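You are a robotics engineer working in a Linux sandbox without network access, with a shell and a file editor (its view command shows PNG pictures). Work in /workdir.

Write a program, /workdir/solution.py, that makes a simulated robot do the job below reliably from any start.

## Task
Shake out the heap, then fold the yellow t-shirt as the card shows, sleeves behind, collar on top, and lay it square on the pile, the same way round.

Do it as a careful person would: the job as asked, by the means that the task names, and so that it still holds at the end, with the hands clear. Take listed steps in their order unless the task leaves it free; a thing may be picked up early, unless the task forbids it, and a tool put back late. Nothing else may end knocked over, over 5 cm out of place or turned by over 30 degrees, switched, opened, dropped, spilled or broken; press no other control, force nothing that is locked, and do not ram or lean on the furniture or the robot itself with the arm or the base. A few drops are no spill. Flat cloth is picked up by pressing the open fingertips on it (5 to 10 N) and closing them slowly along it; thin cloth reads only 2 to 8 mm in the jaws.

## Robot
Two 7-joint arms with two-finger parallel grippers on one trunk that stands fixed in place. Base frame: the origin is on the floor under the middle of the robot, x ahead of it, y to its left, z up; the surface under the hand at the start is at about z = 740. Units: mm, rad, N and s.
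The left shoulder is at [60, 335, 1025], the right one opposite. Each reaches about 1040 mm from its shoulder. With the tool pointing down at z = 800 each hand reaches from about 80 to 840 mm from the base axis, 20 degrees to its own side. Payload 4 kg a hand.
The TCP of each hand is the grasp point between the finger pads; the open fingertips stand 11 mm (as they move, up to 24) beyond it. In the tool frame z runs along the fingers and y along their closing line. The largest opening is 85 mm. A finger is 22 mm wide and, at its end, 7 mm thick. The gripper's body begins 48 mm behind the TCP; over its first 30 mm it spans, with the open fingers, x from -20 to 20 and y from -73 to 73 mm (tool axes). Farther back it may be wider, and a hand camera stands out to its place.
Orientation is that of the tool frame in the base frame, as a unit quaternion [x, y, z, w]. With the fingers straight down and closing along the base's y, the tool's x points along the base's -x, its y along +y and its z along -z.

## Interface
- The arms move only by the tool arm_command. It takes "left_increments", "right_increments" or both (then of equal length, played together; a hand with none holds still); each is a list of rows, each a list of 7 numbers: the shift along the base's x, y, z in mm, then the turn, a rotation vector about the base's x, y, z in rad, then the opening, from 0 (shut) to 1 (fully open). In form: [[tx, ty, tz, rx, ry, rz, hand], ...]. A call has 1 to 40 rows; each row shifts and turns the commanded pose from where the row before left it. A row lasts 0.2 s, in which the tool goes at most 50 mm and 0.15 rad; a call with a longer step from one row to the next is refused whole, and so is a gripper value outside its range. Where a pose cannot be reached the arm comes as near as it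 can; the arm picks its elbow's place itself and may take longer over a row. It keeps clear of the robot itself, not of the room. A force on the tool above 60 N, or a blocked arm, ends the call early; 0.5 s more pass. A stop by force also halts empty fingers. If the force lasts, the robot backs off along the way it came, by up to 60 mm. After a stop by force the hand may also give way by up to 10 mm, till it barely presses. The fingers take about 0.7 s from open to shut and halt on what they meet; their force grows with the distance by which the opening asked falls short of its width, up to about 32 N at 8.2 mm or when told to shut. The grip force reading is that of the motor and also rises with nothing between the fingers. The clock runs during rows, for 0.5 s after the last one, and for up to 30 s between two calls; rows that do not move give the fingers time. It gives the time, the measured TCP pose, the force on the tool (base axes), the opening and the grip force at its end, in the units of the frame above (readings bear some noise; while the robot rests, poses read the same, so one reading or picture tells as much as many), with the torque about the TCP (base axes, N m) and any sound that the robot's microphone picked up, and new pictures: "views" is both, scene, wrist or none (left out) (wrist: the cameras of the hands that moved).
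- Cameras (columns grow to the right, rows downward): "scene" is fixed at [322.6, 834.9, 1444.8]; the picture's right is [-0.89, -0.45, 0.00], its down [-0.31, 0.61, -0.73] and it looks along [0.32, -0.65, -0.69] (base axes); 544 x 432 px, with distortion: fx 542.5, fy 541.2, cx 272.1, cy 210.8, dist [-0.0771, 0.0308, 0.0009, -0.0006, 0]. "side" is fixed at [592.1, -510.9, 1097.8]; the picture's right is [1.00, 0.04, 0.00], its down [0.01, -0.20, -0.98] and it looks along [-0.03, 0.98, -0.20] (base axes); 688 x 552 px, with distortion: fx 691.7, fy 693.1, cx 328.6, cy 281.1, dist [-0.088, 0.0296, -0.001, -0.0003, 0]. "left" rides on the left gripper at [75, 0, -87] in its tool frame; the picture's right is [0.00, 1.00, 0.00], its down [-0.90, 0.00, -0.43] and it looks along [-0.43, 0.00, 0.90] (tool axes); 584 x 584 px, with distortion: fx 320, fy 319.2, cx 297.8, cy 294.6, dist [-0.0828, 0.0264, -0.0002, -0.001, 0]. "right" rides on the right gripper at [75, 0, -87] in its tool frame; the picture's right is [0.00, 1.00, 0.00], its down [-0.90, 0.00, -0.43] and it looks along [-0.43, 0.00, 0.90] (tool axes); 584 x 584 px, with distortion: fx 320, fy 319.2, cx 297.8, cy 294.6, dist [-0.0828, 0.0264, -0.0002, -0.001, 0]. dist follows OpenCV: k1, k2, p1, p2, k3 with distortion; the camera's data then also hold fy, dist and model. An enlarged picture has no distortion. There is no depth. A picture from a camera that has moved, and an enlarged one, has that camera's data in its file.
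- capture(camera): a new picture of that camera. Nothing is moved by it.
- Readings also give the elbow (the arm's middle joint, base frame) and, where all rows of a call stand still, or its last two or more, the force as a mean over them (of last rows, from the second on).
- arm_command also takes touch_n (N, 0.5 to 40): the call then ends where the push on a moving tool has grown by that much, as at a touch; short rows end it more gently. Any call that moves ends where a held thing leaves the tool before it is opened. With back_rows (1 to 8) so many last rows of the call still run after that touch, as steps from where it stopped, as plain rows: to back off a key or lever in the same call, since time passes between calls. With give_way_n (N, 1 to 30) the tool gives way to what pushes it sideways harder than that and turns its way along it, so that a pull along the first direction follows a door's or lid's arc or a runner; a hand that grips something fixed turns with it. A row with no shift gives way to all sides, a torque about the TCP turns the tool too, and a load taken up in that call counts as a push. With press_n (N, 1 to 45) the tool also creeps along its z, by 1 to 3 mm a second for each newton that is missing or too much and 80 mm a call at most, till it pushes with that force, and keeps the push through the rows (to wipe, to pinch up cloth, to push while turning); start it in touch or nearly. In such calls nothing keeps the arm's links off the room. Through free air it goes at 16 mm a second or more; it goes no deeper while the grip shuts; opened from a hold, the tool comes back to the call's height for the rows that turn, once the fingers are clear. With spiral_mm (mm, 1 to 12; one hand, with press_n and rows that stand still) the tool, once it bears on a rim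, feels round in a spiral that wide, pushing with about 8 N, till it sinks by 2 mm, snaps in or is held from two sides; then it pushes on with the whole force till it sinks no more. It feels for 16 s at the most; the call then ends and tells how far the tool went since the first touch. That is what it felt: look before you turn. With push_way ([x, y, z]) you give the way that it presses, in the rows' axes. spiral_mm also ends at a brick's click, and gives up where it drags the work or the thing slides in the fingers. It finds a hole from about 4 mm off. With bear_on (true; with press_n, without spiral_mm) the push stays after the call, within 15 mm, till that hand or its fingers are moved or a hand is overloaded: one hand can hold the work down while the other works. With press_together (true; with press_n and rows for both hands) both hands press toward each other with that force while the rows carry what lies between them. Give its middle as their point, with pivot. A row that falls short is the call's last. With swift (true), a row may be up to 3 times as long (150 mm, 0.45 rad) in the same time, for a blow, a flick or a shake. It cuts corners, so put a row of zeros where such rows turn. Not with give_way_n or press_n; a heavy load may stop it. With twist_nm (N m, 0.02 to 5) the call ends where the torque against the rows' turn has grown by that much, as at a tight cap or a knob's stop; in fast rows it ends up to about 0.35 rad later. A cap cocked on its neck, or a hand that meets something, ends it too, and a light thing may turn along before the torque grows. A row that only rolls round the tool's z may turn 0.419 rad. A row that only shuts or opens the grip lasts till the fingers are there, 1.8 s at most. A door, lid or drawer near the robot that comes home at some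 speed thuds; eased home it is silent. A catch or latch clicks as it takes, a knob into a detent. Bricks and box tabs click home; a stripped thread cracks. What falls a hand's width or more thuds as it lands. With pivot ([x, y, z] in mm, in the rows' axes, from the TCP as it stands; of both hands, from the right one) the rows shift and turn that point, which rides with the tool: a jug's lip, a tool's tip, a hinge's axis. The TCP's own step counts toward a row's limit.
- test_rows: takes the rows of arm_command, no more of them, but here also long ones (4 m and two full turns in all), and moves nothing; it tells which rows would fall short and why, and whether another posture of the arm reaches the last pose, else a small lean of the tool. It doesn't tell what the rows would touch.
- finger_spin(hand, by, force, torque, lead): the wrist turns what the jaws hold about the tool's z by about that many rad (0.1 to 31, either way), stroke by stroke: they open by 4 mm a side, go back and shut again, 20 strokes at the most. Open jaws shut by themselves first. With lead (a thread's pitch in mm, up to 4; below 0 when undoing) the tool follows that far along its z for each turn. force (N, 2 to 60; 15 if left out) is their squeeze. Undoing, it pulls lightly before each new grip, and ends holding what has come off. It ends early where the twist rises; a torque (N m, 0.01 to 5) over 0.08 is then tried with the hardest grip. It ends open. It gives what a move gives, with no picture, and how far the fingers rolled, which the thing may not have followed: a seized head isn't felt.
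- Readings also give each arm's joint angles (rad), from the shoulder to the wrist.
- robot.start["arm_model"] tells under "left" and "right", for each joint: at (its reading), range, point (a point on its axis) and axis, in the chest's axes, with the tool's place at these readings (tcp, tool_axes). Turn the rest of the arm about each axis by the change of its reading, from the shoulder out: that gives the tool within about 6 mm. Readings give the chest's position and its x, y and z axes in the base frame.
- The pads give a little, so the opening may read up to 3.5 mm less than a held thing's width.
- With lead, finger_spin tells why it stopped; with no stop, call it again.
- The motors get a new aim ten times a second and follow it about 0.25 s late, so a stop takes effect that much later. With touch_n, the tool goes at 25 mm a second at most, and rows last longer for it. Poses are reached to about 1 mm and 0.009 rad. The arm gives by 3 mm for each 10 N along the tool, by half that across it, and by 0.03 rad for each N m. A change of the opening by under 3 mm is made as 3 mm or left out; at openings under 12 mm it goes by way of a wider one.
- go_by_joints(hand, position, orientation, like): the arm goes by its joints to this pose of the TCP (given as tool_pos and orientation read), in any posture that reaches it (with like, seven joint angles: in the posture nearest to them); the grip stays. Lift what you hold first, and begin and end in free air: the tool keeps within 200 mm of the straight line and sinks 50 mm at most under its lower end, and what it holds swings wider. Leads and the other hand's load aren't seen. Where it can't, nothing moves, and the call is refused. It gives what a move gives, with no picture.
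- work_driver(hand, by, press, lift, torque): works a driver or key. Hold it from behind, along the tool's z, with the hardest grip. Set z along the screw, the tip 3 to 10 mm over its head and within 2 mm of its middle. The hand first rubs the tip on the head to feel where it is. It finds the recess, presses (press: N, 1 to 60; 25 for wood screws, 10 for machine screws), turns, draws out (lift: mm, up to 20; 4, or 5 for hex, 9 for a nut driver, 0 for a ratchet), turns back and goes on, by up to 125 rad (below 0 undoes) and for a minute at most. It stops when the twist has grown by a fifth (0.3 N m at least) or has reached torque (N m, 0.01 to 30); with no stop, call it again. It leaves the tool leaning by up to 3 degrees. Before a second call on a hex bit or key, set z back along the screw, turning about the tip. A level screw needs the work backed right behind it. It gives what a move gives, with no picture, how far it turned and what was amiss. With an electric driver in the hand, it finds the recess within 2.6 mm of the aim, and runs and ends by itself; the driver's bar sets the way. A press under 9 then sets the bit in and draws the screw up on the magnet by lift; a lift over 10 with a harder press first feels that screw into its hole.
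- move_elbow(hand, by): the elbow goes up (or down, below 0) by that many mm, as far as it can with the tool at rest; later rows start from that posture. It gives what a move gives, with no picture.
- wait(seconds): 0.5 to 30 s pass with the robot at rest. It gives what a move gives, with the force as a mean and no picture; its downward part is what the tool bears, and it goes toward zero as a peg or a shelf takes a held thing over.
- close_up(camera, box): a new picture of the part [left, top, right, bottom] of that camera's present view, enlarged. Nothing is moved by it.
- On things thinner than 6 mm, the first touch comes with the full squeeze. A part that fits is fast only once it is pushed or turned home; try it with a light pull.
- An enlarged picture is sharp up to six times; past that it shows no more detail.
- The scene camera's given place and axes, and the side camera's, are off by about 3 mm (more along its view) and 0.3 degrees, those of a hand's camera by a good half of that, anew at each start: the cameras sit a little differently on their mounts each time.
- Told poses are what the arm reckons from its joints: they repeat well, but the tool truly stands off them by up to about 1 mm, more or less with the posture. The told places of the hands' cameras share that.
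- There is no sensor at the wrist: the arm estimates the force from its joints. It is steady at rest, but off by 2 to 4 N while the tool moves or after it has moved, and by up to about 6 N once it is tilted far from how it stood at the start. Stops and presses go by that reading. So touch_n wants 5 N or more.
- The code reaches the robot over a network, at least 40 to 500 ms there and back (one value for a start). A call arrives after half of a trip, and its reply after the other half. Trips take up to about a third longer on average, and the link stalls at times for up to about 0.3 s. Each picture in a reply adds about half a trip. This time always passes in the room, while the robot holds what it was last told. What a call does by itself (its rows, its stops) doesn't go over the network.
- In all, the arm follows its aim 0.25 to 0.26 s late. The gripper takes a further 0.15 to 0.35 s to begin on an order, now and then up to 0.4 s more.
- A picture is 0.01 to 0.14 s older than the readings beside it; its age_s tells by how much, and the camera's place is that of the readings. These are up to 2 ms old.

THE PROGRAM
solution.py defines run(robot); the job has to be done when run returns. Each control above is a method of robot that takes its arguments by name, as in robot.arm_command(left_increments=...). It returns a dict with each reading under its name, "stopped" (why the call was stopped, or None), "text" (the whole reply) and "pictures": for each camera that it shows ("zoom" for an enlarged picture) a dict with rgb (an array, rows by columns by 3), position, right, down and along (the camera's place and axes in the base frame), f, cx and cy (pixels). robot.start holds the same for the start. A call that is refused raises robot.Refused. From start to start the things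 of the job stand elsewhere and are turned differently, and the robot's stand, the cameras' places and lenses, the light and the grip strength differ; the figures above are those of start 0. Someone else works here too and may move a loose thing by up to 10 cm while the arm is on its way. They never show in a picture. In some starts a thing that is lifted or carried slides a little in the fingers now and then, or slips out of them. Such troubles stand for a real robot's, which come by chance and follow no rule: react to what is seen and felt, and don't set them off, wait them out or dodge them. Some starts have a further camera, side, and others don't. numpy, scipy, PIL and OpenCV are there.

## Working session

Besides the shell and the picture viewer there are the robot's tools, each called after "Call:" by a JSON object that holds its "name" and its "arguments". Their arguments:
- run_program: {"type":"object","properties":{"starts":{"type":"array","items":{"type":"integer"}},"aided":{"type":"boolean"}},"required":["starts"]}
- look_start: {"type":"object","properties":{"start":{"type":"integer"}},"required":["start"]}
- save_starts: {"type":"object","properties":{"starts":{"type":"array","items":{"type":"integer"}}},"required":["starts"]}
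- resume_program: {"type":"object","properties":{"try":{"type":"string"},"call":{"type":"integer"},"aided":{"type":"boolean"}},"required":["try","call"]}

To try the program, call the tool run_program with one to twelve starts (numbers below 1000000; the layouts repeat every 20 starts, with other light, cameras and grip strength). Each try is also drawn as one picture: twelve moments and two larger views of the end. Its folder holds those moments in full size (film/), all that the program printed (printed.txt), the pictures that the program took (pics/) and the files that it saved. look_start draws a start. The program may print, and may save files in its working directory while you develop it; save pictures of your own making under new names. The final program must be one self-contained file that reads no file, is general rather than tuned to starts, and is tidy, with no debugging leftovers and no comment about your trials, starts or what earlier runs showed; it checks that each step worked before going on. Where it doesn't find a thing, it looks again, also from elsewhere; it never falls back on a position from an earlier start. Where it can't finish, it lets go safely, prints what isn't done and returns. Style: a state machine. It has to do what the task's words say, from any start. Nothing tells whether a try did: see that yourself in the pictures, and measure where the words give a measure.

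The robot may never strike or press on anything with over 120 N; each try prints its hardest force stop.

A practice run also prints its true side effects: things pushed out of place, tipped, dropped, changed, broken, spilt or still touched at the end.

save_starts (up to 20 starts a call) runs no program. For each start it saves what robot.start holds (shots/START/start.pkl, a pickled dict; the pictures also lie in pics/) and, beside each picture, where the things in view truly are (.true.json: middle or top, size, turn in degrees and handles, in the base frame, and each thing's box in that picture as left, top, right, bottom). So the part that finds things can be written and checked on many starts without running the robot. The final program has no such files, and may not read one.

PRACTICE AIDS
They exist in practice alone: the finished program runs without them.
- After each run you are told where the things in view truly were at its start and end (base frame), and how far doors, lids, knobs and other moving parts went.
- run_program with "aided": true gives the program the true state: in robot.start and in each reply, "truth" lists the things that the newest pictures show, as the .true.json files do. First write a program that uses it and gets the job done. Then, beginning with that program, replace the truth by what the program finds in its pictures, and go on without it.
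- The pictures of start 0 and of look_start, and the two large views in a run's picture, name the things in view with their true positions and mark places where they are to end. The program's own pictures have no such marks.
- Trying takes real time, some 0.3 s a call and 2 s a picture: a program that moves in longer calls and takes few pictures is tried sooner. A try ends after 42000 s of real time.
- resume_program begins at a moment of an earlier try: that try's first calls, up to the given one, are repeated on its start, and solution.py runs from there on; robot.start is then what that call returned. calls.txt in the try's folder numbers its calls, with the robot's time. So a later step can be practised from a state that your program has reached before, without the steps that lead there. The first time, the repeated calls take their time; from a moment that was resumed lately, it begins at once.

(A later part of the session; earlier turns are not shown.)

View /workdir/out/a.png

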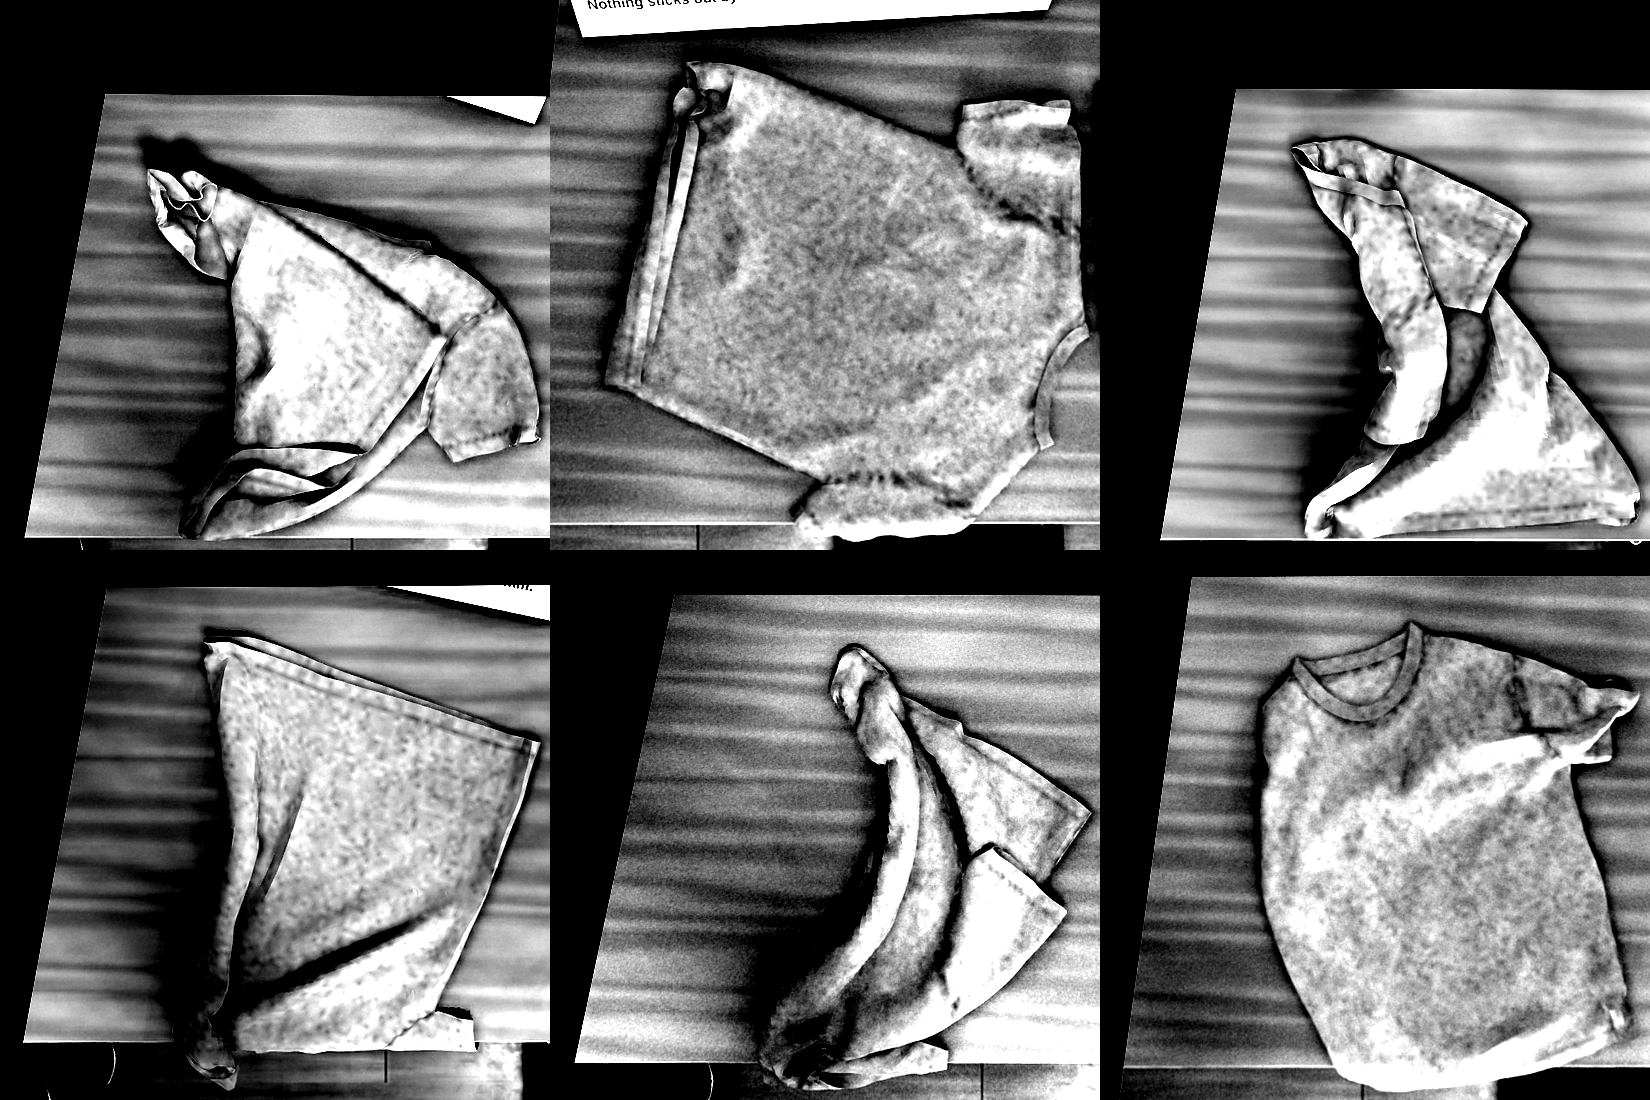

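```bash
cd /workdir; ls; wc -l src/*.py; cat dev/build.sh
```

```text
__pycache__
dev
out
pics
runs
shots
solution.py
src
src_009
src_011
src_012
src_013
src_014
src_015
src_016
start0
   79 src/a_head.py
  192 src/b_vision.py
  243 src/c_arms.py
  592 src/d_job.py
 1106 total
#!/bin/bash
cd /workdir; cat src/a_head.py src/b_vision.py src/c_arms.py src/d_job.py > ${OUT:-solution.py}
if [ -n "$1" ]; then cat dev/exp_base.py dev/$1.py >> ${OUT:-solution.py}; fi
```

```bash
cd /workdir; cat src/a_head.py src/b_vision.py
```

```text
"""Shake out a heaped t-shirt, fold it as the card shows and lay it on the pile.

Lengths are in mm and angles in degrees, in the robot's base frame.
"""
import contextlib
import enum
import itertools
import math
from dataclasses import dataclass
from functools import partial

import cv2
import numpy as np
from scipy import ndimage
from scipy.spatial.transform import Rotation

HANDS = ("left", "right")
UP = np.array([0.0, 0.0, 1.0])
TABLE = 740.0

# The shirt lying flat, the folded size that the card gives, and how far size and place may be off.
SHIRT_LENGTH, SHIRT_WIDTH = 440.0, 320.0
SLEEVE_TIP = (90.0, 245.0)          # below the top, and out from the middle
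FOLDED_LENGTH, FOLDED_WIDTH = 220.0, 180.0
TOLERANCE = 25.0


# ---------------------------------------------------------------- geometry

def unit(angle):
    return np.array([math.cos(math.radians(angle)), math.sin(math.radians(angle))])


def heading(vector):
    return math.degrees(math.atan2(vector[1], vector[0]))


def wrap(angle, period=360.0):
    return (angle + period / 2) % period - period / 2


def norm(vector):
    return float(np.linalg.norm(vector))


@dataclass
class Frame:
    """A place and a direction on the table; "across" counts to the left of it."""
    origin: np.ndarray
    angle: float

    @property
    def ahead(self):
        return unit(self.angle)

    @property
    def left(self):
        return unit(self.angle + 90)

    def at(self, along, across=0.0):
        return self.origin + self.ahead * along + self.left * across

    def local(self, points):
        offset = np.asarray(points) - self.origin
        return offset @ self.ahead, offset @ self.left


@dataclass
class Box(Frame):
    """A rectangle about its middle, with its length along the direction."""
    length: float
    width: float

    def distance(self, points):
        along, across = self.local(points)
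        return np.hypot(np.maximum(abs(along) - self.length / 2, 0),
                        np.maximum(abs(across) - self.width / 2, 0))


# ------------------------------------------------------------------ vision

PLAN_ORIGIN = np.array([150.0, -350.0])     # plan views: rows are x, columns y, 1 mm each
PLAN_SHAPE = (850, 1350)


def project(picture, points):
    offset = np.asarray(points, np.float32) - np.float32(picture["position"])
    depth = np.maximum(offset @ np.float32(picture["along"]), 1.0)
    u = offset @ np.float32(picture["right"]) / depth
    v = offset @ np.float32(picture["down"]) / depth
    if picture.get("dist") is not None:
        k1, k2, p1, p2 = (float(k) for k in picture["dist"][:4])
        r2 = np.minimum(u * u + v * v, 3.0)
        gain = 1 + k1 * r2 + k2 * r2 * r2
        u, v = (u * gain + 2 * p1 * u * v + p2 * (r2 + 2 * u * u),
                v * gain + p1 * (r2 + 2 * v * v) + 2 * p2 * u * v)
    pixels = [picture["f"] * u + picture["cx"], picture.get("fy", picture["f"]) * v + picture["cy"]]
    return np.stack(pixels, -1).astype(np.float32)


def largest_patch(mask):
    """The mask's largest patch, without specks and holes."""
    mask = cv2.morphologyEx(mask.astype(np.uint8), cv2.MORPH_OPEN, np.ones((3, 3), np.uint8))
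    contours, _ = cv2.findContours(mask, cv2.RETR_EXTERNAL, cv2.CHAIN_APPROX_NONE)
    patch = np.zeros_like(mask)
    if contours:
        cv2.drawContours(patch, [max(contours, key=cv2.contourArea)], -1, 1, -1)
    return patch


def outline_of(mask):
    contours, _ = cv2.findContours(mask, cv2.RETR_EXTERNAL, cv2.CHAIN_APPROX_NONE)
    return max(contours, key=len)[:, 0, ::-1] + PLAN_ORIGIN


def disc(radius):
    return cv2.getStructuringElement(cv2.MORPH_ELLIPSE, (2 * radius + 1,) * 2)


class Plan:
    """A picture redrawn as seen from straight above, true to scale at one height."""

    def __init__(self, picture, height):
        rows, columns = np.indices(PLAN_SHAPE, np.float32)
        points = np.dstack([rows + PLAN_ORIGIN[0], columns + PLAN_ORIGIN[1], rows * 0 + height])
        self.rgb = cv2.remap(np.float32(picture["rgb"]), project(picture, points), None,
                             cv2.INTER_LINEAR)
        red, green, blue = np.moveaxis(cv2.GaussianBlur(self.rgb, (0, 0), 1.3), -1, 0)
        self.brightness = (red + green + blue) / 3
        self.hue = (green - blue) / np.maximum(red - blue, 10)
        self.warmth = (red - blue) / np.maximum(np.maximum(red, blue), 20)
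        self.warm = (self.warmth > 0.3) & (red > 25)

    def wood(self, channel):
        return float(np.percentile(channel[self.warm], 25)) if self.warm.any() else 0.5

    def shirt(self):
        """The yellow cloth, told from the browner table by its hue."""
        wood = self.wood(self.hue)
        yellow = self.hue[self.warm & (self.hue > wood + 0.12)]
        if len(yellow) < 4000:
            return None
        mask = largest_patch(self.warm & (self.hue > (wood + 0.02 + np.median(yellow)) / 2))
        return Cloth(mask, self.rgb) if mask.sum() > 8000 else None

    def pile_top(self):
        mask = largest_patch((self.warmth < -0.25) & (self.brightness > 20))
        return Cloth(mask, self.rgb) if mask.sum() > 15000 else None

    def card(self):
        """Outline points of the white card; those nearest the robot are its foot."""
        pale = (abs(self.warmth) < 0.6 * self.wood(self.warmth))
        pale &= self.brightness > 1.3 * self.wood(self.brightness)
        pale[:int(600 - PLAN_ORIGIN[0])] = False
        mask = largest_patch(cv2.morphologyEx(pale.astype(np.uint8), cv2.MORPH_CLOSE, disc(3)))
        return outline_of(mask)[::4] if mask.sum() > 1500 else None

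    def table_edge(self):
        """The x of the table's near edge: the strongest step that runs all along y."""
        first, last = (int(x - PLAN_ORIGIN[0]) for x in (270, 440))
        columns = slice(int(150 - PLAN_ORIGIN[1]), int(750 - PLAN_ORIGIN[1]))
        colour = np.dstack([self.hue * 3, self.warmth, np.log(self.brightness + 5)])
        colour = ndimage.uniform_filter1d(colour[first - 2:last + 2, columns], 15, axis=1)
        steps = np.median(np.linalg.norm(colour[4:] - colour[:-4], axis=2), axis=1)
        return PLAN_ORIGIN[0] + first + float(np.argmax(steps))


class Cloth:
    """The silhouette of a garment in a plan view, and what can be read from it."""

    def __init__(self, mask, rgb):
        self.mask, self.rgb = mask, rgb
        self.outline = outline_of(mask)
        self.points = np.argwhere(mask[::4, ::4]) * 4 + PLAN_ORIGIN
        self.middle = self.points.mean(0)
        self.area = float(mask.sum())

    def rounded(self, radius):
        """The outline without tips too slim for a fingertip."""
        return outline_of(largest_patch(cv2.morphologyEx(self.mask, cv2.MORPH_OPEN, disc(radius))))

    def sides(self, frame, stations):
        """Rows of the right and the left edge at these distances along the frame."""
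        along, across = frame.local(self.outline)
        slices = [across[abs(along - station) < 3] for station in stations]
        return np.array([(s.min(), s.max()) if len(s) else (0.0, 0.0) for s in slices])

    def ends(self, frame, across, band=9.0):
        """The rear and the front edge on the line that far to the left of the frame."""
        along, lateral = frame.local(self.outline)
        near = along[abs(lateral - across) < band]
        near = near if len(near) else along
        return np.median(near[near < near.min() + 12]), np.median(near[near > near.max() - 12])

    def middle_line(self, frame, stations):
        """That frame, moved to lie midway between the edges at these distances along it."""
        slope, offset = np.polyfit(stations, self.sides(frame, stations).mean(1), 1)
        return Frame(frame.at(0, offset), frame.angle + math.degrees(math.atan(slope)))

    def grip_points(self, frame, inset, spacing):
        """A left and a right point on the front edge, about its middle."""
        middle = self.sides(frame, [self.ends(frame, 0, 50)[1] - 28]).mean()
        return [frame.at(self.ends(frame, across)[1] - inset, across)
                for across in (middle + spacing / 2, middle - spacing / 2)]

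    def box(self, about):
        """The smallest rectangle round the garment, pointing nearest to that angle."""
        centre, size, angle = cv2.minAreaRect(np.float32(self.outline))
        quarters = round(wrap(about - angle) / 90)
        length, width = size[::-1] if quarters % 2 else size
        return Box(np.array(centre), wrap(angle + 90 * quarters), length, width)

    def corner_pairs(self, least_x):
        """Pairs of corners that stick out beyond that x, the widest apart first."""
        outline = self.rounded(5)
        outline = outline[outline[:, 0] > least_x]
        if len(outline) < 3:
            return []
        hull = cv2.convexHull(np.float32(outline))
        corners = cv2.approxPolyDP(hull, 8, True)[:, 0].astype(float)
        pairs = sorted(itertools.combinations(corners, 2), key=lambda p: -norm(p[0] - p[1]))
        return [pair for pair in pairs if norm(pair[0] - pair[1]) > 150]

    def hem(self):
        """The middle of the hem, facing out, if the shirt's lower part lies open."""
        depth, best = 120.0, (0.0, None)
        for angle in range(0, 360, 2):
            frame = Frame(self.middle, angle)
            along, across = frame.local(self.points)
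            front = np.percentile(along, 99) + 2
            across = across[along > front - depth]
            middle = np.percentile(across, [3, 97]).mean()
            inside = np.count_nonzero(abs(across - middle) < SHIRT_WIDTH / 2)
            overlap = inside / (SHIRT_WIDTH * depth / 16 + len(across) - inside)
            if overlap > best[0]:
                best = (overlap, Frame(frame.at(front, middle), angle))
        overlap, frame = best
        if overlap < 0.86:
            return None
        stations = np.arange(-120.0, 121.0, 20.0)
        slope, front = np.polyfit(stations, [self.ends(frame, s)[1] for s in stations], 1)
        middle = self.sides(frame, [front - 35]).mean()
        return Frame(frame.at(front, middle), wrap(frame.angle - math.degrees(math.atan(slope))))

    def neckline(self, frame):
        """How clearly (0 to 1) a front neckline shows that opens along the frame, on its line."""
        low, high = (np.int32(f(self.outline, 0) - PLAN_ORIGIN) for f in (np.min, np.max))
        window = np.s_[low[0]:high[0] + 1, low[1]:high[1] + 1]
        light = np.log(self.rgb[window][..., :2].sum(-1) + 8)
        inner = cv2.erode(self.mask, disc(4))[window]
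        xx, xy, yy = (ndimage.gaussian_filter(light, 1.6, order=o) for o in ((2, 0), (1, 1), (0, 2)))
        grain = np.median(abs(xx + yy)[inner > 0])
        seams = {}
        for angle in round(frame.angle) + np.arange(110, 251, 5):
            c, s = unit(angle)
            dark = (c * c * xx + 2 * c * s * xy + s * s * yy) / grain
            seams[angle] = np.pad(ndimage.maximum_filter(np.clip(dark / 3 - 0.5, 0, 1) * inner, 5), 80)
        height, width = light.shape
        centres = np.dstack(np.indices(light.shape)) + low + PLAN_ORIGIN
        near_line = abs(frame.local(centres)[1]) < 45
        best = 0.0
        for radius in (52, 56, 60, 64, 68):
            arc = []
            for angle, seam in seams.items():
                row, column = np.int32(np.round(unit(angle) * radius)) + 80
                arc.append(seam[row:row + height, column:column + width][near_line])
            thirds = [part.mean(0) for part in np.array_split(np.array(arc), 3)]
            best = max(best, float(np.min(thirds, 0).max(initial=0)))
        return best
```

```bash
cd /workdir; cat src/c_arms.py
```

```text
# -------------------------------------------------------------------- arms
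# A pose is [x, y, z, yaw, lean x, lean y] of the shut fingertips. The hand's camera stands
# on the side of the yaw, the jaws close across it, and the fingers point toward the lean.

SHOULDERS = {"left": np.array([60.0, 335.0, 1025.0]), "right": np.array([60.0, -335.0, 1025.0])}
UPPER_ARM, FOREARM, WRIST_TO_TIP = 420.8, 314.4, 331.5
USUAL_POSTURES = {"left": [0.0, 0.5, 0.0, 1.3, 0.0, 1.4, 0.0], "right": [0.6, 0.5, 0.0, 1.3, 0.0, 1.4, 0.0]}
TCP_TO_TIP = 22.0
FULL_OPENING = 85.0


class Trouble(Exception):
    """A step didn't go as meant; the hands may still hold cloth."""


class Missed(Trouble):
    """A pinch caught too little; the shirt still lies where it did."""


class Slipped(Trouble):
    """Cloth left a hand before it was opened."""


def pose(point, z, yaw, lean=(0.0, 0.0)):
    return np.array([point[0], point[1], z, yaw, lean[0], lean[1]], float)


def shifted(target, sideways=(0.0, 0.0), up=0.0):
    return target + pose(sideways, up, 0.0)


def tilt_of(lean):
    return Rotation.from_rotvec([lean[1], -lean[0], 0.0], degrees=True)


def rotation_of(target):
    return tilt_of(target[4:]) * Rotation.from_euler("ZX", [target[3], 180], degrees=True)


def bearing(hand, point):
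    return heading(point[:2] - SHOULDERS[hand][:2])


def reachable(hand, target):
    tilt = math.radians(norm(target[4:]))
    fingers = np.append(unit(heading(target[4:])) * math.sin(tilt), -math.cos(tilt))
    arm = target[:3] - WRIST_TO_TIP * fingers - SHOULDERS[hand]
    length = norm(arm)
    if not 270 < length < 717:
        return False
    line = arm / length
    upward = UP - line * line[2]
    along = (length ** 2 + UPPER_ARM ** 2 - FOREARM ** 2) / (2 * length)
    elbow = along * line + upward / norm(upward) * math.sqrt(max(UPPER_ARM ** 2 - along ** 2, 0))
    return (arm - elbow) @ fingers / FOREARM > math.cos(1.98)


def within_reach(hand, target):
    """The pose, leaning away from the shoulder as much more as the arm needs."""
    outward = unit(bearing(hand, target))
    for extra in range(80):
        candidate = target + pose((0, 0), 0, 0, outward * extra)
        if reachable(hand, candidate):
            return candidate
    return target


def pinch_pose(hand, point, level, yaw, lean=0.0):
    """The reachable pose nearest to that yaw and lean with both fingertips equally low."""
    options = itertools.product(range(-60, 61, 3), range(-30, 67, 2))
    for turn, tilt in sorted(options, key=lambda o: abs(o[0]) + 0.5 * abs(o[1] - lean)):
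        candidate = pose(point, level, yaw + turn, unit(yaw + turn) * tilt)
        if abs(yaw + turn - bearing(hand, point)) < 165 and reachable(hand, shifted(candidate, up=8)):
            return candidate
    raise Trouble(f"the {hand} hand can't reach {np.round(point)}")


def finger_length(opening):
    """How far the fingertips stand beyond the TCP; they swing forward as they close."""
    return math.sqrt(57.1 ** 2 - (opening / 2 - 5.4) ** 2) - 32.4


@dataclass
class Way:
    """Poses that hands go to together, in steps of at most that length."""
    poses: dict
    step: float = 45.0
    opening: float = None


class Arms:
    PRESS = 7.0

    def __init__(self, robot):
        self.robot = robot
        self.reading = robot.start
        self.opening = {hand: min(robot.start[hand + "_grip_width"], FULL_OPENING) for hand in HANDS}
        self.pose = {}
        self.misses = 0
        self.read_poses(HANDS)

    def measured(self, hand):
        rotation = Rotation.from_quat(self.reading[hand + "_orientation"])
        fingers = rotation.apply(UP)
        tip = np.array(self.reading[hand + "_tool_pos"]) + TCP_TO_TIP * fingers
        lean = unit(heading(fingers)) * math.degrees(math.acos(np.clip(-fingers[2], -1, 1)))
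        yaw = heading((tilt_of(lean).inv() * rotation).apply([1, 0, 0]))
        if hand in self.pose:
            near = self.pose[hand][3]
        else:
            roll = math.degrees(self.reading[hand + "_joint angles"][6])
            near = bearing(hand, tip) + (-roll if hand == "left" else roll)
        return pose(tip, tip[2], near + wrap(yaw - near), lean)

    def read_poses(self, hands):
        self.pose.update({hand: self.measured(hand) for hand in hands})

    def send(self, rows, **options):
        for first in range(0, len(next(iter(rows.values()))), 40):
            self.reading = self.robot.arm_command(
                **{hand + "_increments": rows[hand][first:first + 40] for hand in rows}, **options)
            if self.reading["stopped"]:
                self.read_poses(rows)
                slipped = "left the tool" in self.reading["text"]
                raise (Slipped if slipped else Trouble)(str(self.reading["stopped"]))

    def rows_to(self, hand, target, count):
        poses = np.linspace(self.pose[hand], target, count + 1)
        rotations = [rotation_of(p) for p in poses]
        places = [p[:3] - TCP_TO_TIP * r.apply(UP) for p, r in zip(poses, rotations)]
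        return np.array([[*(places[i + 1] - places[i]), *(rotations[i + 1] * rotations[i].inv()).as_rotvec()]
                         for i in range(count)])

    def move(self, *ways, swift=False):
        """Go these ways one after another; tells whether the hands got there."""
        rows = {hand: [] for hand in HANDS if any(hand in way.poses for way in ways)}
        limits = np.array([49.5, 0.147]) * (3 if swift else 1)
        for way in ways:
            targets = {hand: way.poses.get(hand, self.pose[hand]) for hand in rows}
            farthest = max(norm(targets[hand][:3] - self.pose[hand][:3]) for hand in rows)
            count = max(math.ceil(farthest / way.step), 1)
            while True:
                parts = {hand: self.rows_to(hand, targets[hand], count) for hand in rows}
                sizes = np.linalg.norm(np.vstack(list(parts.values())).reshape(-1, 2, 3), axis=2)
                excess = (sizes / limits).max()
                if excess <= 1:
                    break
                count = max(count + 1, int(count * excess))
            for hand in rows:
                if way.opening is not None and hand in way.poses:
                    self.opening[hand] = way.opening
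                rows[hand] += [[*map(float, row), self.opening[hand] / FULL_OPENING] for row in parts[hand]]
                self.pose[hand] = np.array(targets[hand], float)
        self.send(rows, **({"swift": True} if swift else {}))
        if self.shortfall(rows) > 14:
            self.reading = self.robot.wait(seconds=0.6)
            short = self.shortfall(rows)
            self.read_poses(rows)
            return short < 20
        return True

    def shortfall(self, hands):
        return max(norm(self.measured(hand)[:3] - self.pose[hand][:3]) for hand in hands)

    def carry(self, *ways, swift=False):
        """Move with cloth in both hands."""
        if not self.move(*ways, swift=swift):
            raise Trouble("a hand couldn't follow its way")
        self.check_hold(HANDS)

    def unwind(self):
        """In free air, bring back an arm whose shoulder or wrist has bent through to its other side."""
        for hand in HANDS:
            joints = self.reading[hand + "_joint angles"]
            if min(joints[1], joints[5]) < 0:
                with contextlib.suppress(self.robot.Refused):
                    self.reading = self.robot.go_by_joints(
                        hand=hand, position=list(self.reading[hand + "_tool_pos"]),
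                        orientation=list(self.reading[hand + "_orientation"]), like=USUAL_POSTURES[hand])
                self.read_poses([hand])

    def offset(self, hands, sideways=(0.0, 0.0), up=0.0):
        return {hand: within_reach(hand, shifted(self.pose[hand], sideways, up)) for hand in hands}

    def holds(self, hand):
        return self.opening[hand] == 0 and self.reading[hand + "_grip_width"] > 1.0

    def check_hold(self, hands):
        for hand in hands:
            if not self.holds(hand):
                raise Slipped(f"the {hand} hand holds no cloth")

    def tension(self):
        line = self.pose["left"][:3] - self.pose["right"][:3]
        pull = np.subtract(self.reading["right_wrist_force"], self.reading["left_wrist_force"])
        return float(pull @ line) / norm(line) / 2

    def pinch(self, targets, opening, clearance=100.0, thickness=1.0):
        """Press the open fingertips on the cloth and shut them on at least that thickness."""
        def above(height):
            poses = {}
            for hand, target in targets.items():
                tilt = math.radians(norm(target[4:]))
                lowest = (finger_length(opening) - TCP_TO_TIP) * math.cos(tilt) + 9 * math.sin(tilt)
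                poses[hand] = shifted(target, up=height + lowest)
            return poses

        high = {hand: within_reach(hand, target) for hand, target in above(clearance).items()}
        if not self.move(Way(high, opening=opening), Way(above(30)), Way(above(7), step=12)):
            self.misses += 1
            raise Missed("a hand didn't get to the cloth")
        still = [0.0] * 6
        rows = [still + [opening / FULL_OPENING]] * 5 + [still + [0.0]] * 2
        self.opening.update(dict.fromkeys(targets, 0.0))
        self.send(dict.fromkeys(targets, rows), press_n=self.PRESS, push_way=[0, 0, -1])
        self.read_poses(targets)
        for hand in targets:
            if self.reading[hand + "_grip_width"] <= thickness:
                self.misses += 1
                self.let_go(targets, opening)
                raise Missed(f"the {hand} hand caught too little cloth")
        self.misses = 0

    def let_go(self, hands, opening, sweep=(0.0, 0.0), rise=0.0):
        """Open, brush the pinched edge flat with a low sweep, and lift clear."""
        self.move(Way(self.offset(hands), opening=opening),
                  Way(self.offset(hands, sweep, rise), step=12),
                  Way(self.offset(hands, sweep, rise + 25), step=25),
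                  Way(self.offset(hands, sweep, rise + 100)))

    def picture(self, hand, points=None):
        """A picture from that hand's camera, enlarged on those points if any are given."""
        picture = self.robot.capture(camera=hand)["pictures"][hand]
        if points is not None:
            pixels = project(picture, points)
            side = picture["rgb"].shape[0] - 1
            size = min(np.ptp(pixels, axis=0).max(), side)
            corner = np.clip((pixels.min(0) + pixels.max(0) - size) / 2, 0, side - size)
            box = [int(v) for v in (*corner, *(corner + size))]
            picture = self.robot.close_up(camera=hand, box=box)["pictures"]["zoom"]
        return picture
```

```bash
cd /workdir; sed -n 1,300p src/d_job.py
```

```text
# --------------------------------------------------------------------- job

SIDES = (-1, 1)                               # the robot's right, then its left
UPPER_HALF = np.arange(60.0, 221.0, 20.0)     # stations below the collar at which the width is read


class State(enum.Enum):
    SURVEY = "find the pile, the card and the table's edge"
    ASSESS = "find the shirt"
    SHAKE = "shake out the heap"
    SPREAD = "lay the shirt flat, face down"
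    FOLD_SLEEVE = "fold a side in with its sleeve"
    FOLD_CORNER = "fold a side in at the hem"
    FOLD_HEM = "fold the hem up to the collar"
    TURN_OVER = "turn the shirt over onto the pile"
    INSPECT = "check the shirt on the pile"
    LAY_AGAIN = "lay the shirt square on the pile"
    DONE = "done"


class GiveUp(Exception):
    """The job can't be finished."""


def both(frame, along, z, spacing, yaws, leans=((0.0, 0.0), (0.0, 0.0))):
    """Poses of the two hands side by side across the frame, the left one on its left."""
    return {hand: within_reach(hand, pose(frame.at(along, side * spacing / 2), z, yaw, lean))
            for hand, side, yaw, lean in zip(HANDS, (1, -1), yaws, leans)}


def at_height(points, z):
    return np.column_stack([points, np.full(len(points), z)])


class Job:
    MAX_VISITS = {State.SHAKE: 9, State.SPREAD: 10, State.TURN_OVER: 5}
    RIGHT_REST = pose((470, -150), 1020, 30, unit(30) * 5)
    LEFT_REST = pose((400, 760), 1120, 45)
    TIP_GRIP = (50.0, 20.0)         # opening, and how far in from the edge the pinch is set
    HEM_GRIP = (40.0, 16.0)
    CROSS_GRIP = (28.0, 10.0)
    SLEEVE_GRIP = (32.0, 10.0)
    CORNER_GRIP = (28.0, 8.0)
    STRIP_GRIP, STRIP_SPACING = (36.0, 13.0), 110.0
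    PACKET_GRIP, PACKET_SPACING = (56.0, 16.0), 110.0
    PILE_GRIP = (36.0, 10.0)         # shallow, so as not to catch the shirt below
    SHAKE_SPACING = 440.0
    SHAKE_PATH = ((165, 1175), (175, 1080), (310, 910), (450, 815), (570, 790))
    CARD_MARGIN = 10.0
    FIRST_HALF_WIDTH, STRIP_WIDTH = 95.0, 181.0
    SIDE_SLANT = 0.05
    SIDE_APEX = (0.42, 1.0)
    SIDE_RELEASE = 40.0
    SIDE_GIVE = 7.0
    CORNER_TURN, CORNER_OVER, CORNER_SHORT = 45.0, {-1: 12.0, 1: 12.0}, 16.0
    CORNER_APEX, CORNER_RELEASE = 48.0, (15.0, 26.0)
    HEM_HALF, HEM_BEND, HEM_ASKEW, HEM_ASIDE = 225.0, 15.0, 7.0, 5.0
    HEM_RELEASE = (50.0, 14.0)
    PACKET_TILTS, PACKET_TOE = (-15.0, 20.0), 12.0
    PILE_LEAN, PILE_FAR, PILE_DIP, PILE_BOW, PILE_NEAR = 10.0, 150.0, 20.0, 30.0, -115.0
    PILE_ASIDE = -3.0
    PILE_RELEASE = (56.0, 36.0, 34.0, 0.0)

    def __init__(self, robot):
        self.robot = robot
        self.arms = Arms(robot)
        self.visits = dict.fromkeys(State, 0)
        self.pile = self.pile_top = self.card = self.edge = None
        self.cloth = self.hem = self.top = self.look_again = None
        self.side = None
        self.corners_done = set()
        self.spreads = 0
        self.face_up = self.face_known = False

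    def run(self):
        steps = {State.SURVEY: self.survey, State.ASSESS: self.assess, State.SHAKE: self.shake,
                 State.SPREAD: self.spread, State.FOLD_SLEEVE: self.fold_sleeve,
                 State.FOLD_CORNER: self.fold_corner, State.FOLD_HEM: self.fold_hem,
                 State.TURN_OVER: self.turn_over, State.INSPECT: self.inspect,
                 State.LAY_AGAIN: self.lay_again}
        state = State.SURVEY
        try:
            while state is not State.DONE:
                self.visits[state] += 1
                if self.visits[state] > self.MAX_VISITS.get(state, 24):
                    raise GiveUp("it was tried too often")
                try:
                    state = self.attempt(state, steps[state])
                except (Trouble, self.robot.Refused) as trouble:
                    print(f"Trouble in '{state.value}': {trouble}.")
                    self.put_down()
                    state = State.SURVEY if self.pile is None else State.ASSESS
        except GiveUp as reason:
            self.put_down()
            print(f"Not done: {state.value}, and what follows it: {reason}.")

    def attempt(self, state, step):
        """Do a step and tell the next; a missed pinch is tried again after a new look."""
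        try:
            return step()
        except Missed as missed:
            print(f"Missed in '{state.value}': {missed}.")
            if state in (State.SHAKE, State.SPREAD) or self.arms.misses > 3:
                return State.ASSESS
            self.look_again()
            return state

    def grip(self, usual):
        """Opening and inset of a pinch; each miss makes them larger."""
        return np.add(usual, np.multiply((6, 9), self.arms.misses % 4))

    # ---- looking

    def look(self, y=390.0, level=TABLE + 2):
        """The shirt, seen by the left hand's camera from above the table at that y, or from elsewhere."""
        self.look_again = partial(self.look, y, level)
        for point in ((492, y), (502, 600), (462, 150)):
            over = within_reach("left", pose(point, 1200, 0, (8, 0)))
            self.arms.move(Way({"left": over, "right": self.RIGHT_REST}, opening=FULL_OPENING))
            self.arms.unwind()
            cloth = Plan(self.arms.picture("left"), level).shirt()
            if cloth is not None:
                low, high = cloth.outline.min(0) - 40, cloth.outline.max(0) + 40
                corners = list(itertools.product(*zip(low, high)))
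                cloth = Plan(self.arms.picture("left", at_height(corners, level)), level).shirt()
            if cloth is not None:
                self.cloth = cloth
                return cloth
        raise GiveUp("the shirt isn't to be seen on the table")

    def view_pile(self, point):
        """An enlarged picture of the pile's place from above that point."""
        over = within_reach("right", pose(point - [58, 0], 1130, 0, (8, 0)))
        self.arms.move(Way({"right": over}, opening=FULL_OPENING))
        self.arms.unwind()
        corners = [self.pile.at(along, across) for along in (-170, 170) for across in (-170, 170)]
        return self.arms.picture("right", at_height(corners, self.pile_top))

    def find_pile(self):
        """Place, direction and height of the top shirt, from two views a step apart."""
        self.pile_top = self.pile_top or TABLE + 50
        for point in ((440, -60), (560, -200), (620, 20)):
            over = within_reach("right", pose(point, 1110, 0, (10, 0)))
            self.arms.move(Way({"right": over}, opening=FULL_OPENING))
            top = Plan(self.arms.picture("right"), self.pile_top).pile_top()
            if top is None:
                continue
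            self.pile = top.box(0)
            pictures = [self.view_pile(self.pile.origin + [0, step]) for step in (-130, 0)]
            tops = [Plan(picture, self.pile_top).pile_top() for picture in pictures]
            if None in tops:
                continue
            eyes = [np.asarray(picture["position"]) for picture in pictures]
            rays = [(top.middle - eye[:2]) / (eye[2] - self.pile_top) for top, eye in zip(tops, eyes)]
            self.pile_top += (tops[0].middle[1] - tops[1].middle[1]) / (rays[0][1] - rays[1][1])
            top = Plan(pictures[1], self.pile_top).pile_top()
            self.pile_top += 9      # the outline lies below the rounded top
            boxes = [top.box(about) for about in (0, 90, 180, 270)]
            self.pile = max((box for box in boxes if box.length > box.width), key=top.neckline)
            return
        self.pile = None
        raise GiveUp("the pile isn't to be seen")

    def level_at(self, point):
        return self.pile_top if self.pile.distance(point) < 30 else TABLE

    def free_depth(self, low, high):
        """The x up to which the table is free between these values of y."""
        near = self.card[(self.card[:, 1] > low) & (self.card[:, 1] < high)]
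        return near[:, 0].min(initial=850.0)

    def flat_place(self):
        """Where the hem is to lie: clear of card and pile, within reach, and the collar on the table."""
        board = Box(self.pile.origin, self.pile.angle, 255, 255)
        best = (math.inf, None)
        for angle, y in itertools.product(range(-20, 21, 2), range(300, 521, 10)):
            line = Frame(np.array([self.edge + 16.0, y]), angle)
            line.origin[1] -= 220 * line.ahead[1]
            along, across = line.local(self.card)
            room = along[abs(across) < SHIRT_WIDTH / 2 + 12].min(initial=math.inf) - self.CARD_MARGIN
            hem = Frame(line.at(min(room, SHIRT_LENGTH)), angle)
            tips = np.array([hem.at(SLEEVE_TIP[0] - SHIRT_LENGTH, side * SLEEVE_TIP[1]) for side in (-1, 1)])
            right_side = [tips[0], hem.at(-280, -210), *(hem.at(-s, -SHIRT_WIDTH / 2) for s in (0, 80, 160))]
            reach, wrist = (norm(hem.at(-15, across) - SHOULDERS["right"][:2]) for across in (-60, -325))
            overhang = self.edge - hem.at(-SHIRT_LENGTH)[0]
            cost = (0.5 * max(overhang + 15, 0) + 0.6 * max(overhang - 35, 0)
                    + 0.8 * max(self.edge + 40 - tips[:, 0].min(), 0)
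                    + 10 * max(25 - board.distance(right_side).min(), 0)
                    + 0.6 * max(wrist - 730, 0) + 10 * max(reach - 975, 0) + 0.4 * abs(angle) + 0.02 * y)
            if cost < best[0]:
                best = (cost, hem)
        return best[1]

    def find_top(self, hem):
        """The middle of the flat shirt's top edge, pointing down to the hem."""
        axis = self.cloth.middle_line(hem, np.arange(-230.0, -39.0, 10.0))
        along, across = axis.local(self.cloth.outline)
        points = [self.cloth.outline[np.argmin(np.where(abs(across - side * 55) < 35, along, 0))]
                  for side in (-1, 1)]
        neck = np.mean(points, 0)
        if neck[0] < self.edge + 2:
            return Frame(axis.at(-SHIRT_LENGTH + 5), axis.angle)
        return Frame(neck, heading(axis.at(-60) - neck))

    def lies_flat(self, hem):
        """Whether the shirt lies fully open, its hem away from the robot."""
        if abs(wrap(hem.angle)) > 30:
            return False
        top = self.find_top(hem)
        length = top.local(hem.origin)[0]
        body = self.cloth.sides(top, np.arange(210.0, length - 30, 10.0))
        across = top.local(self.cloth.outline)[1]
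        return (length > SHIRT_LENGTH - 50 and np.ptp(body, axis=1).min() > SHIRT_WIDTH - 30
                and min(across.max(), -across.min()) > SHIRT_WIDTH / 2 - 5)

    # ---- moving cloth

    def put_down(self):
        """Lay whatever is still held on the free part of the table, and lift the hands."""
        arms = self.arms
        for _ in range(3):
            try:
                held = [hand for hand in HANDS if arms.holds(hand)]
                idle = [hand for hand in HANDS if hand not in held]
                if idle:
                    arms.move(Way(arms.offset(idle), opening=40),
                              Way({h: arms.offset([h], up=max(900 - arms.pose[h][2], 0))[h] for h in idle}))
                if held:
                    self.lay_loose(held)
                return
            except (Trouble, self.robot.Refused) as trouble:
                print(f"Trouble in putting the shirt down: {trouble}.")

    def lay_loose(self, held):
        """Let go of what lies on the table; trail what hangs out along its free strip first."""
        arms = self.arms
        middle = np.mean([arms.pose[hand][:3] for hand in held], 0)
        if middle[2] > TABLE + 130 or self.pile.distance(middle[:2]) < 30:
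            x = self.sideways_line().origin[0] - (70 if "right" in held else 0)
            path = [(middle[:2], 1175), *((np.array([x, y]), z) for y, z in self.SHAKE_PATH)]
            if len(held) == 1:
                hand, = held
                aside = {"right": self.RIGHT_REST} if hand == "left" else {"left": self.LEFT_REST}
                ways = [{hand: within_reach(hand, pose(place, z, 30))} for place, z in path]
                arms.move(Way(aside), *map(Way, ways))
            else:
                arms.move(*(Way(arms.offset(held, place - middle[:2], z - middle[2])) for place, z in path))
        elif middle[2] > TABLE + 40:
            arms.move(Way(arms.offset(held, up=TABLE + 30 - middle[2]), step=25))
        arms.let_go(held, 50)

    def shake_between(self, poses):
        """Flick what hangs from both hands to and fro."""
        back = {hand: shifted(target, (-70, 0)) for hand, target in poses.items()}
        self.arms.carry(*(Way(p, step=140) for p in (poses, back, back, poses, poses, back, back, poses, poses)),
                        swift=True)

    def arc(self, goals, height, count):
        """Ways along an arch of that height from where the hands are."""
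        ways = []
        for part in np.linspace(0, 1, count + 1)[1:]:
            share = 0.3 * (1 - math.cos(math.pi * part)) + 0.4 * part
            lift = height * math.sin(math.pi * part)
            start = self.arms.pose
            ways.append(Way({hand: within_reach(hand, shifted(start[hand] + (goal - start[hand]) * share, up=lift))
                             for hand, goal in goals.items()}))
        return ways

    def sideways_line(self, y=0.0):
        """A line along the table's free strip, with the left hand to go on its far side."""
        middle = min((self.edge + self.free_depth(170, 520)) / 2 - 12, 535)
        return Frame(np.array([middle, y]), -90)

    # ---- states

    def survey(self):
        self.arms.move(Way({"left": pose((492, 400), 1200, 0, (8, 0)), "right": self.RIGHT_REST},
                           opening=FULL_OPENING))
        plan = Plan(self.arms.picture("left"), TABLE)
        self.edge = plan.table_edge()
        self.card = plan.card()
        if self.card is None:
            self.card = np.empty((0, 2))
        self.find_pile()
        if abs(wrap(self.pile.angle)) > 60:
            raise GiveUp("the pile points a way that the hands can't lay a shirt")
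        return State.ASSESS

    def assess(self):
        cloth = self.look()
        hem = self.hem = cloth.hem()
        if hem is None:
            return State.SHAKE
        extent = -hem.local(cloth.outline)[0].min()
        short = extent < SHIRT_LENGTH - 80 and hem.at(-extent)[0] > self.edge + 10
        if not self.face_known:
            if short:
                # A top that has flopped over shows the other face than the rest.
                self.face_up = cloth.neckline(hem) < 0.4
            else:
```

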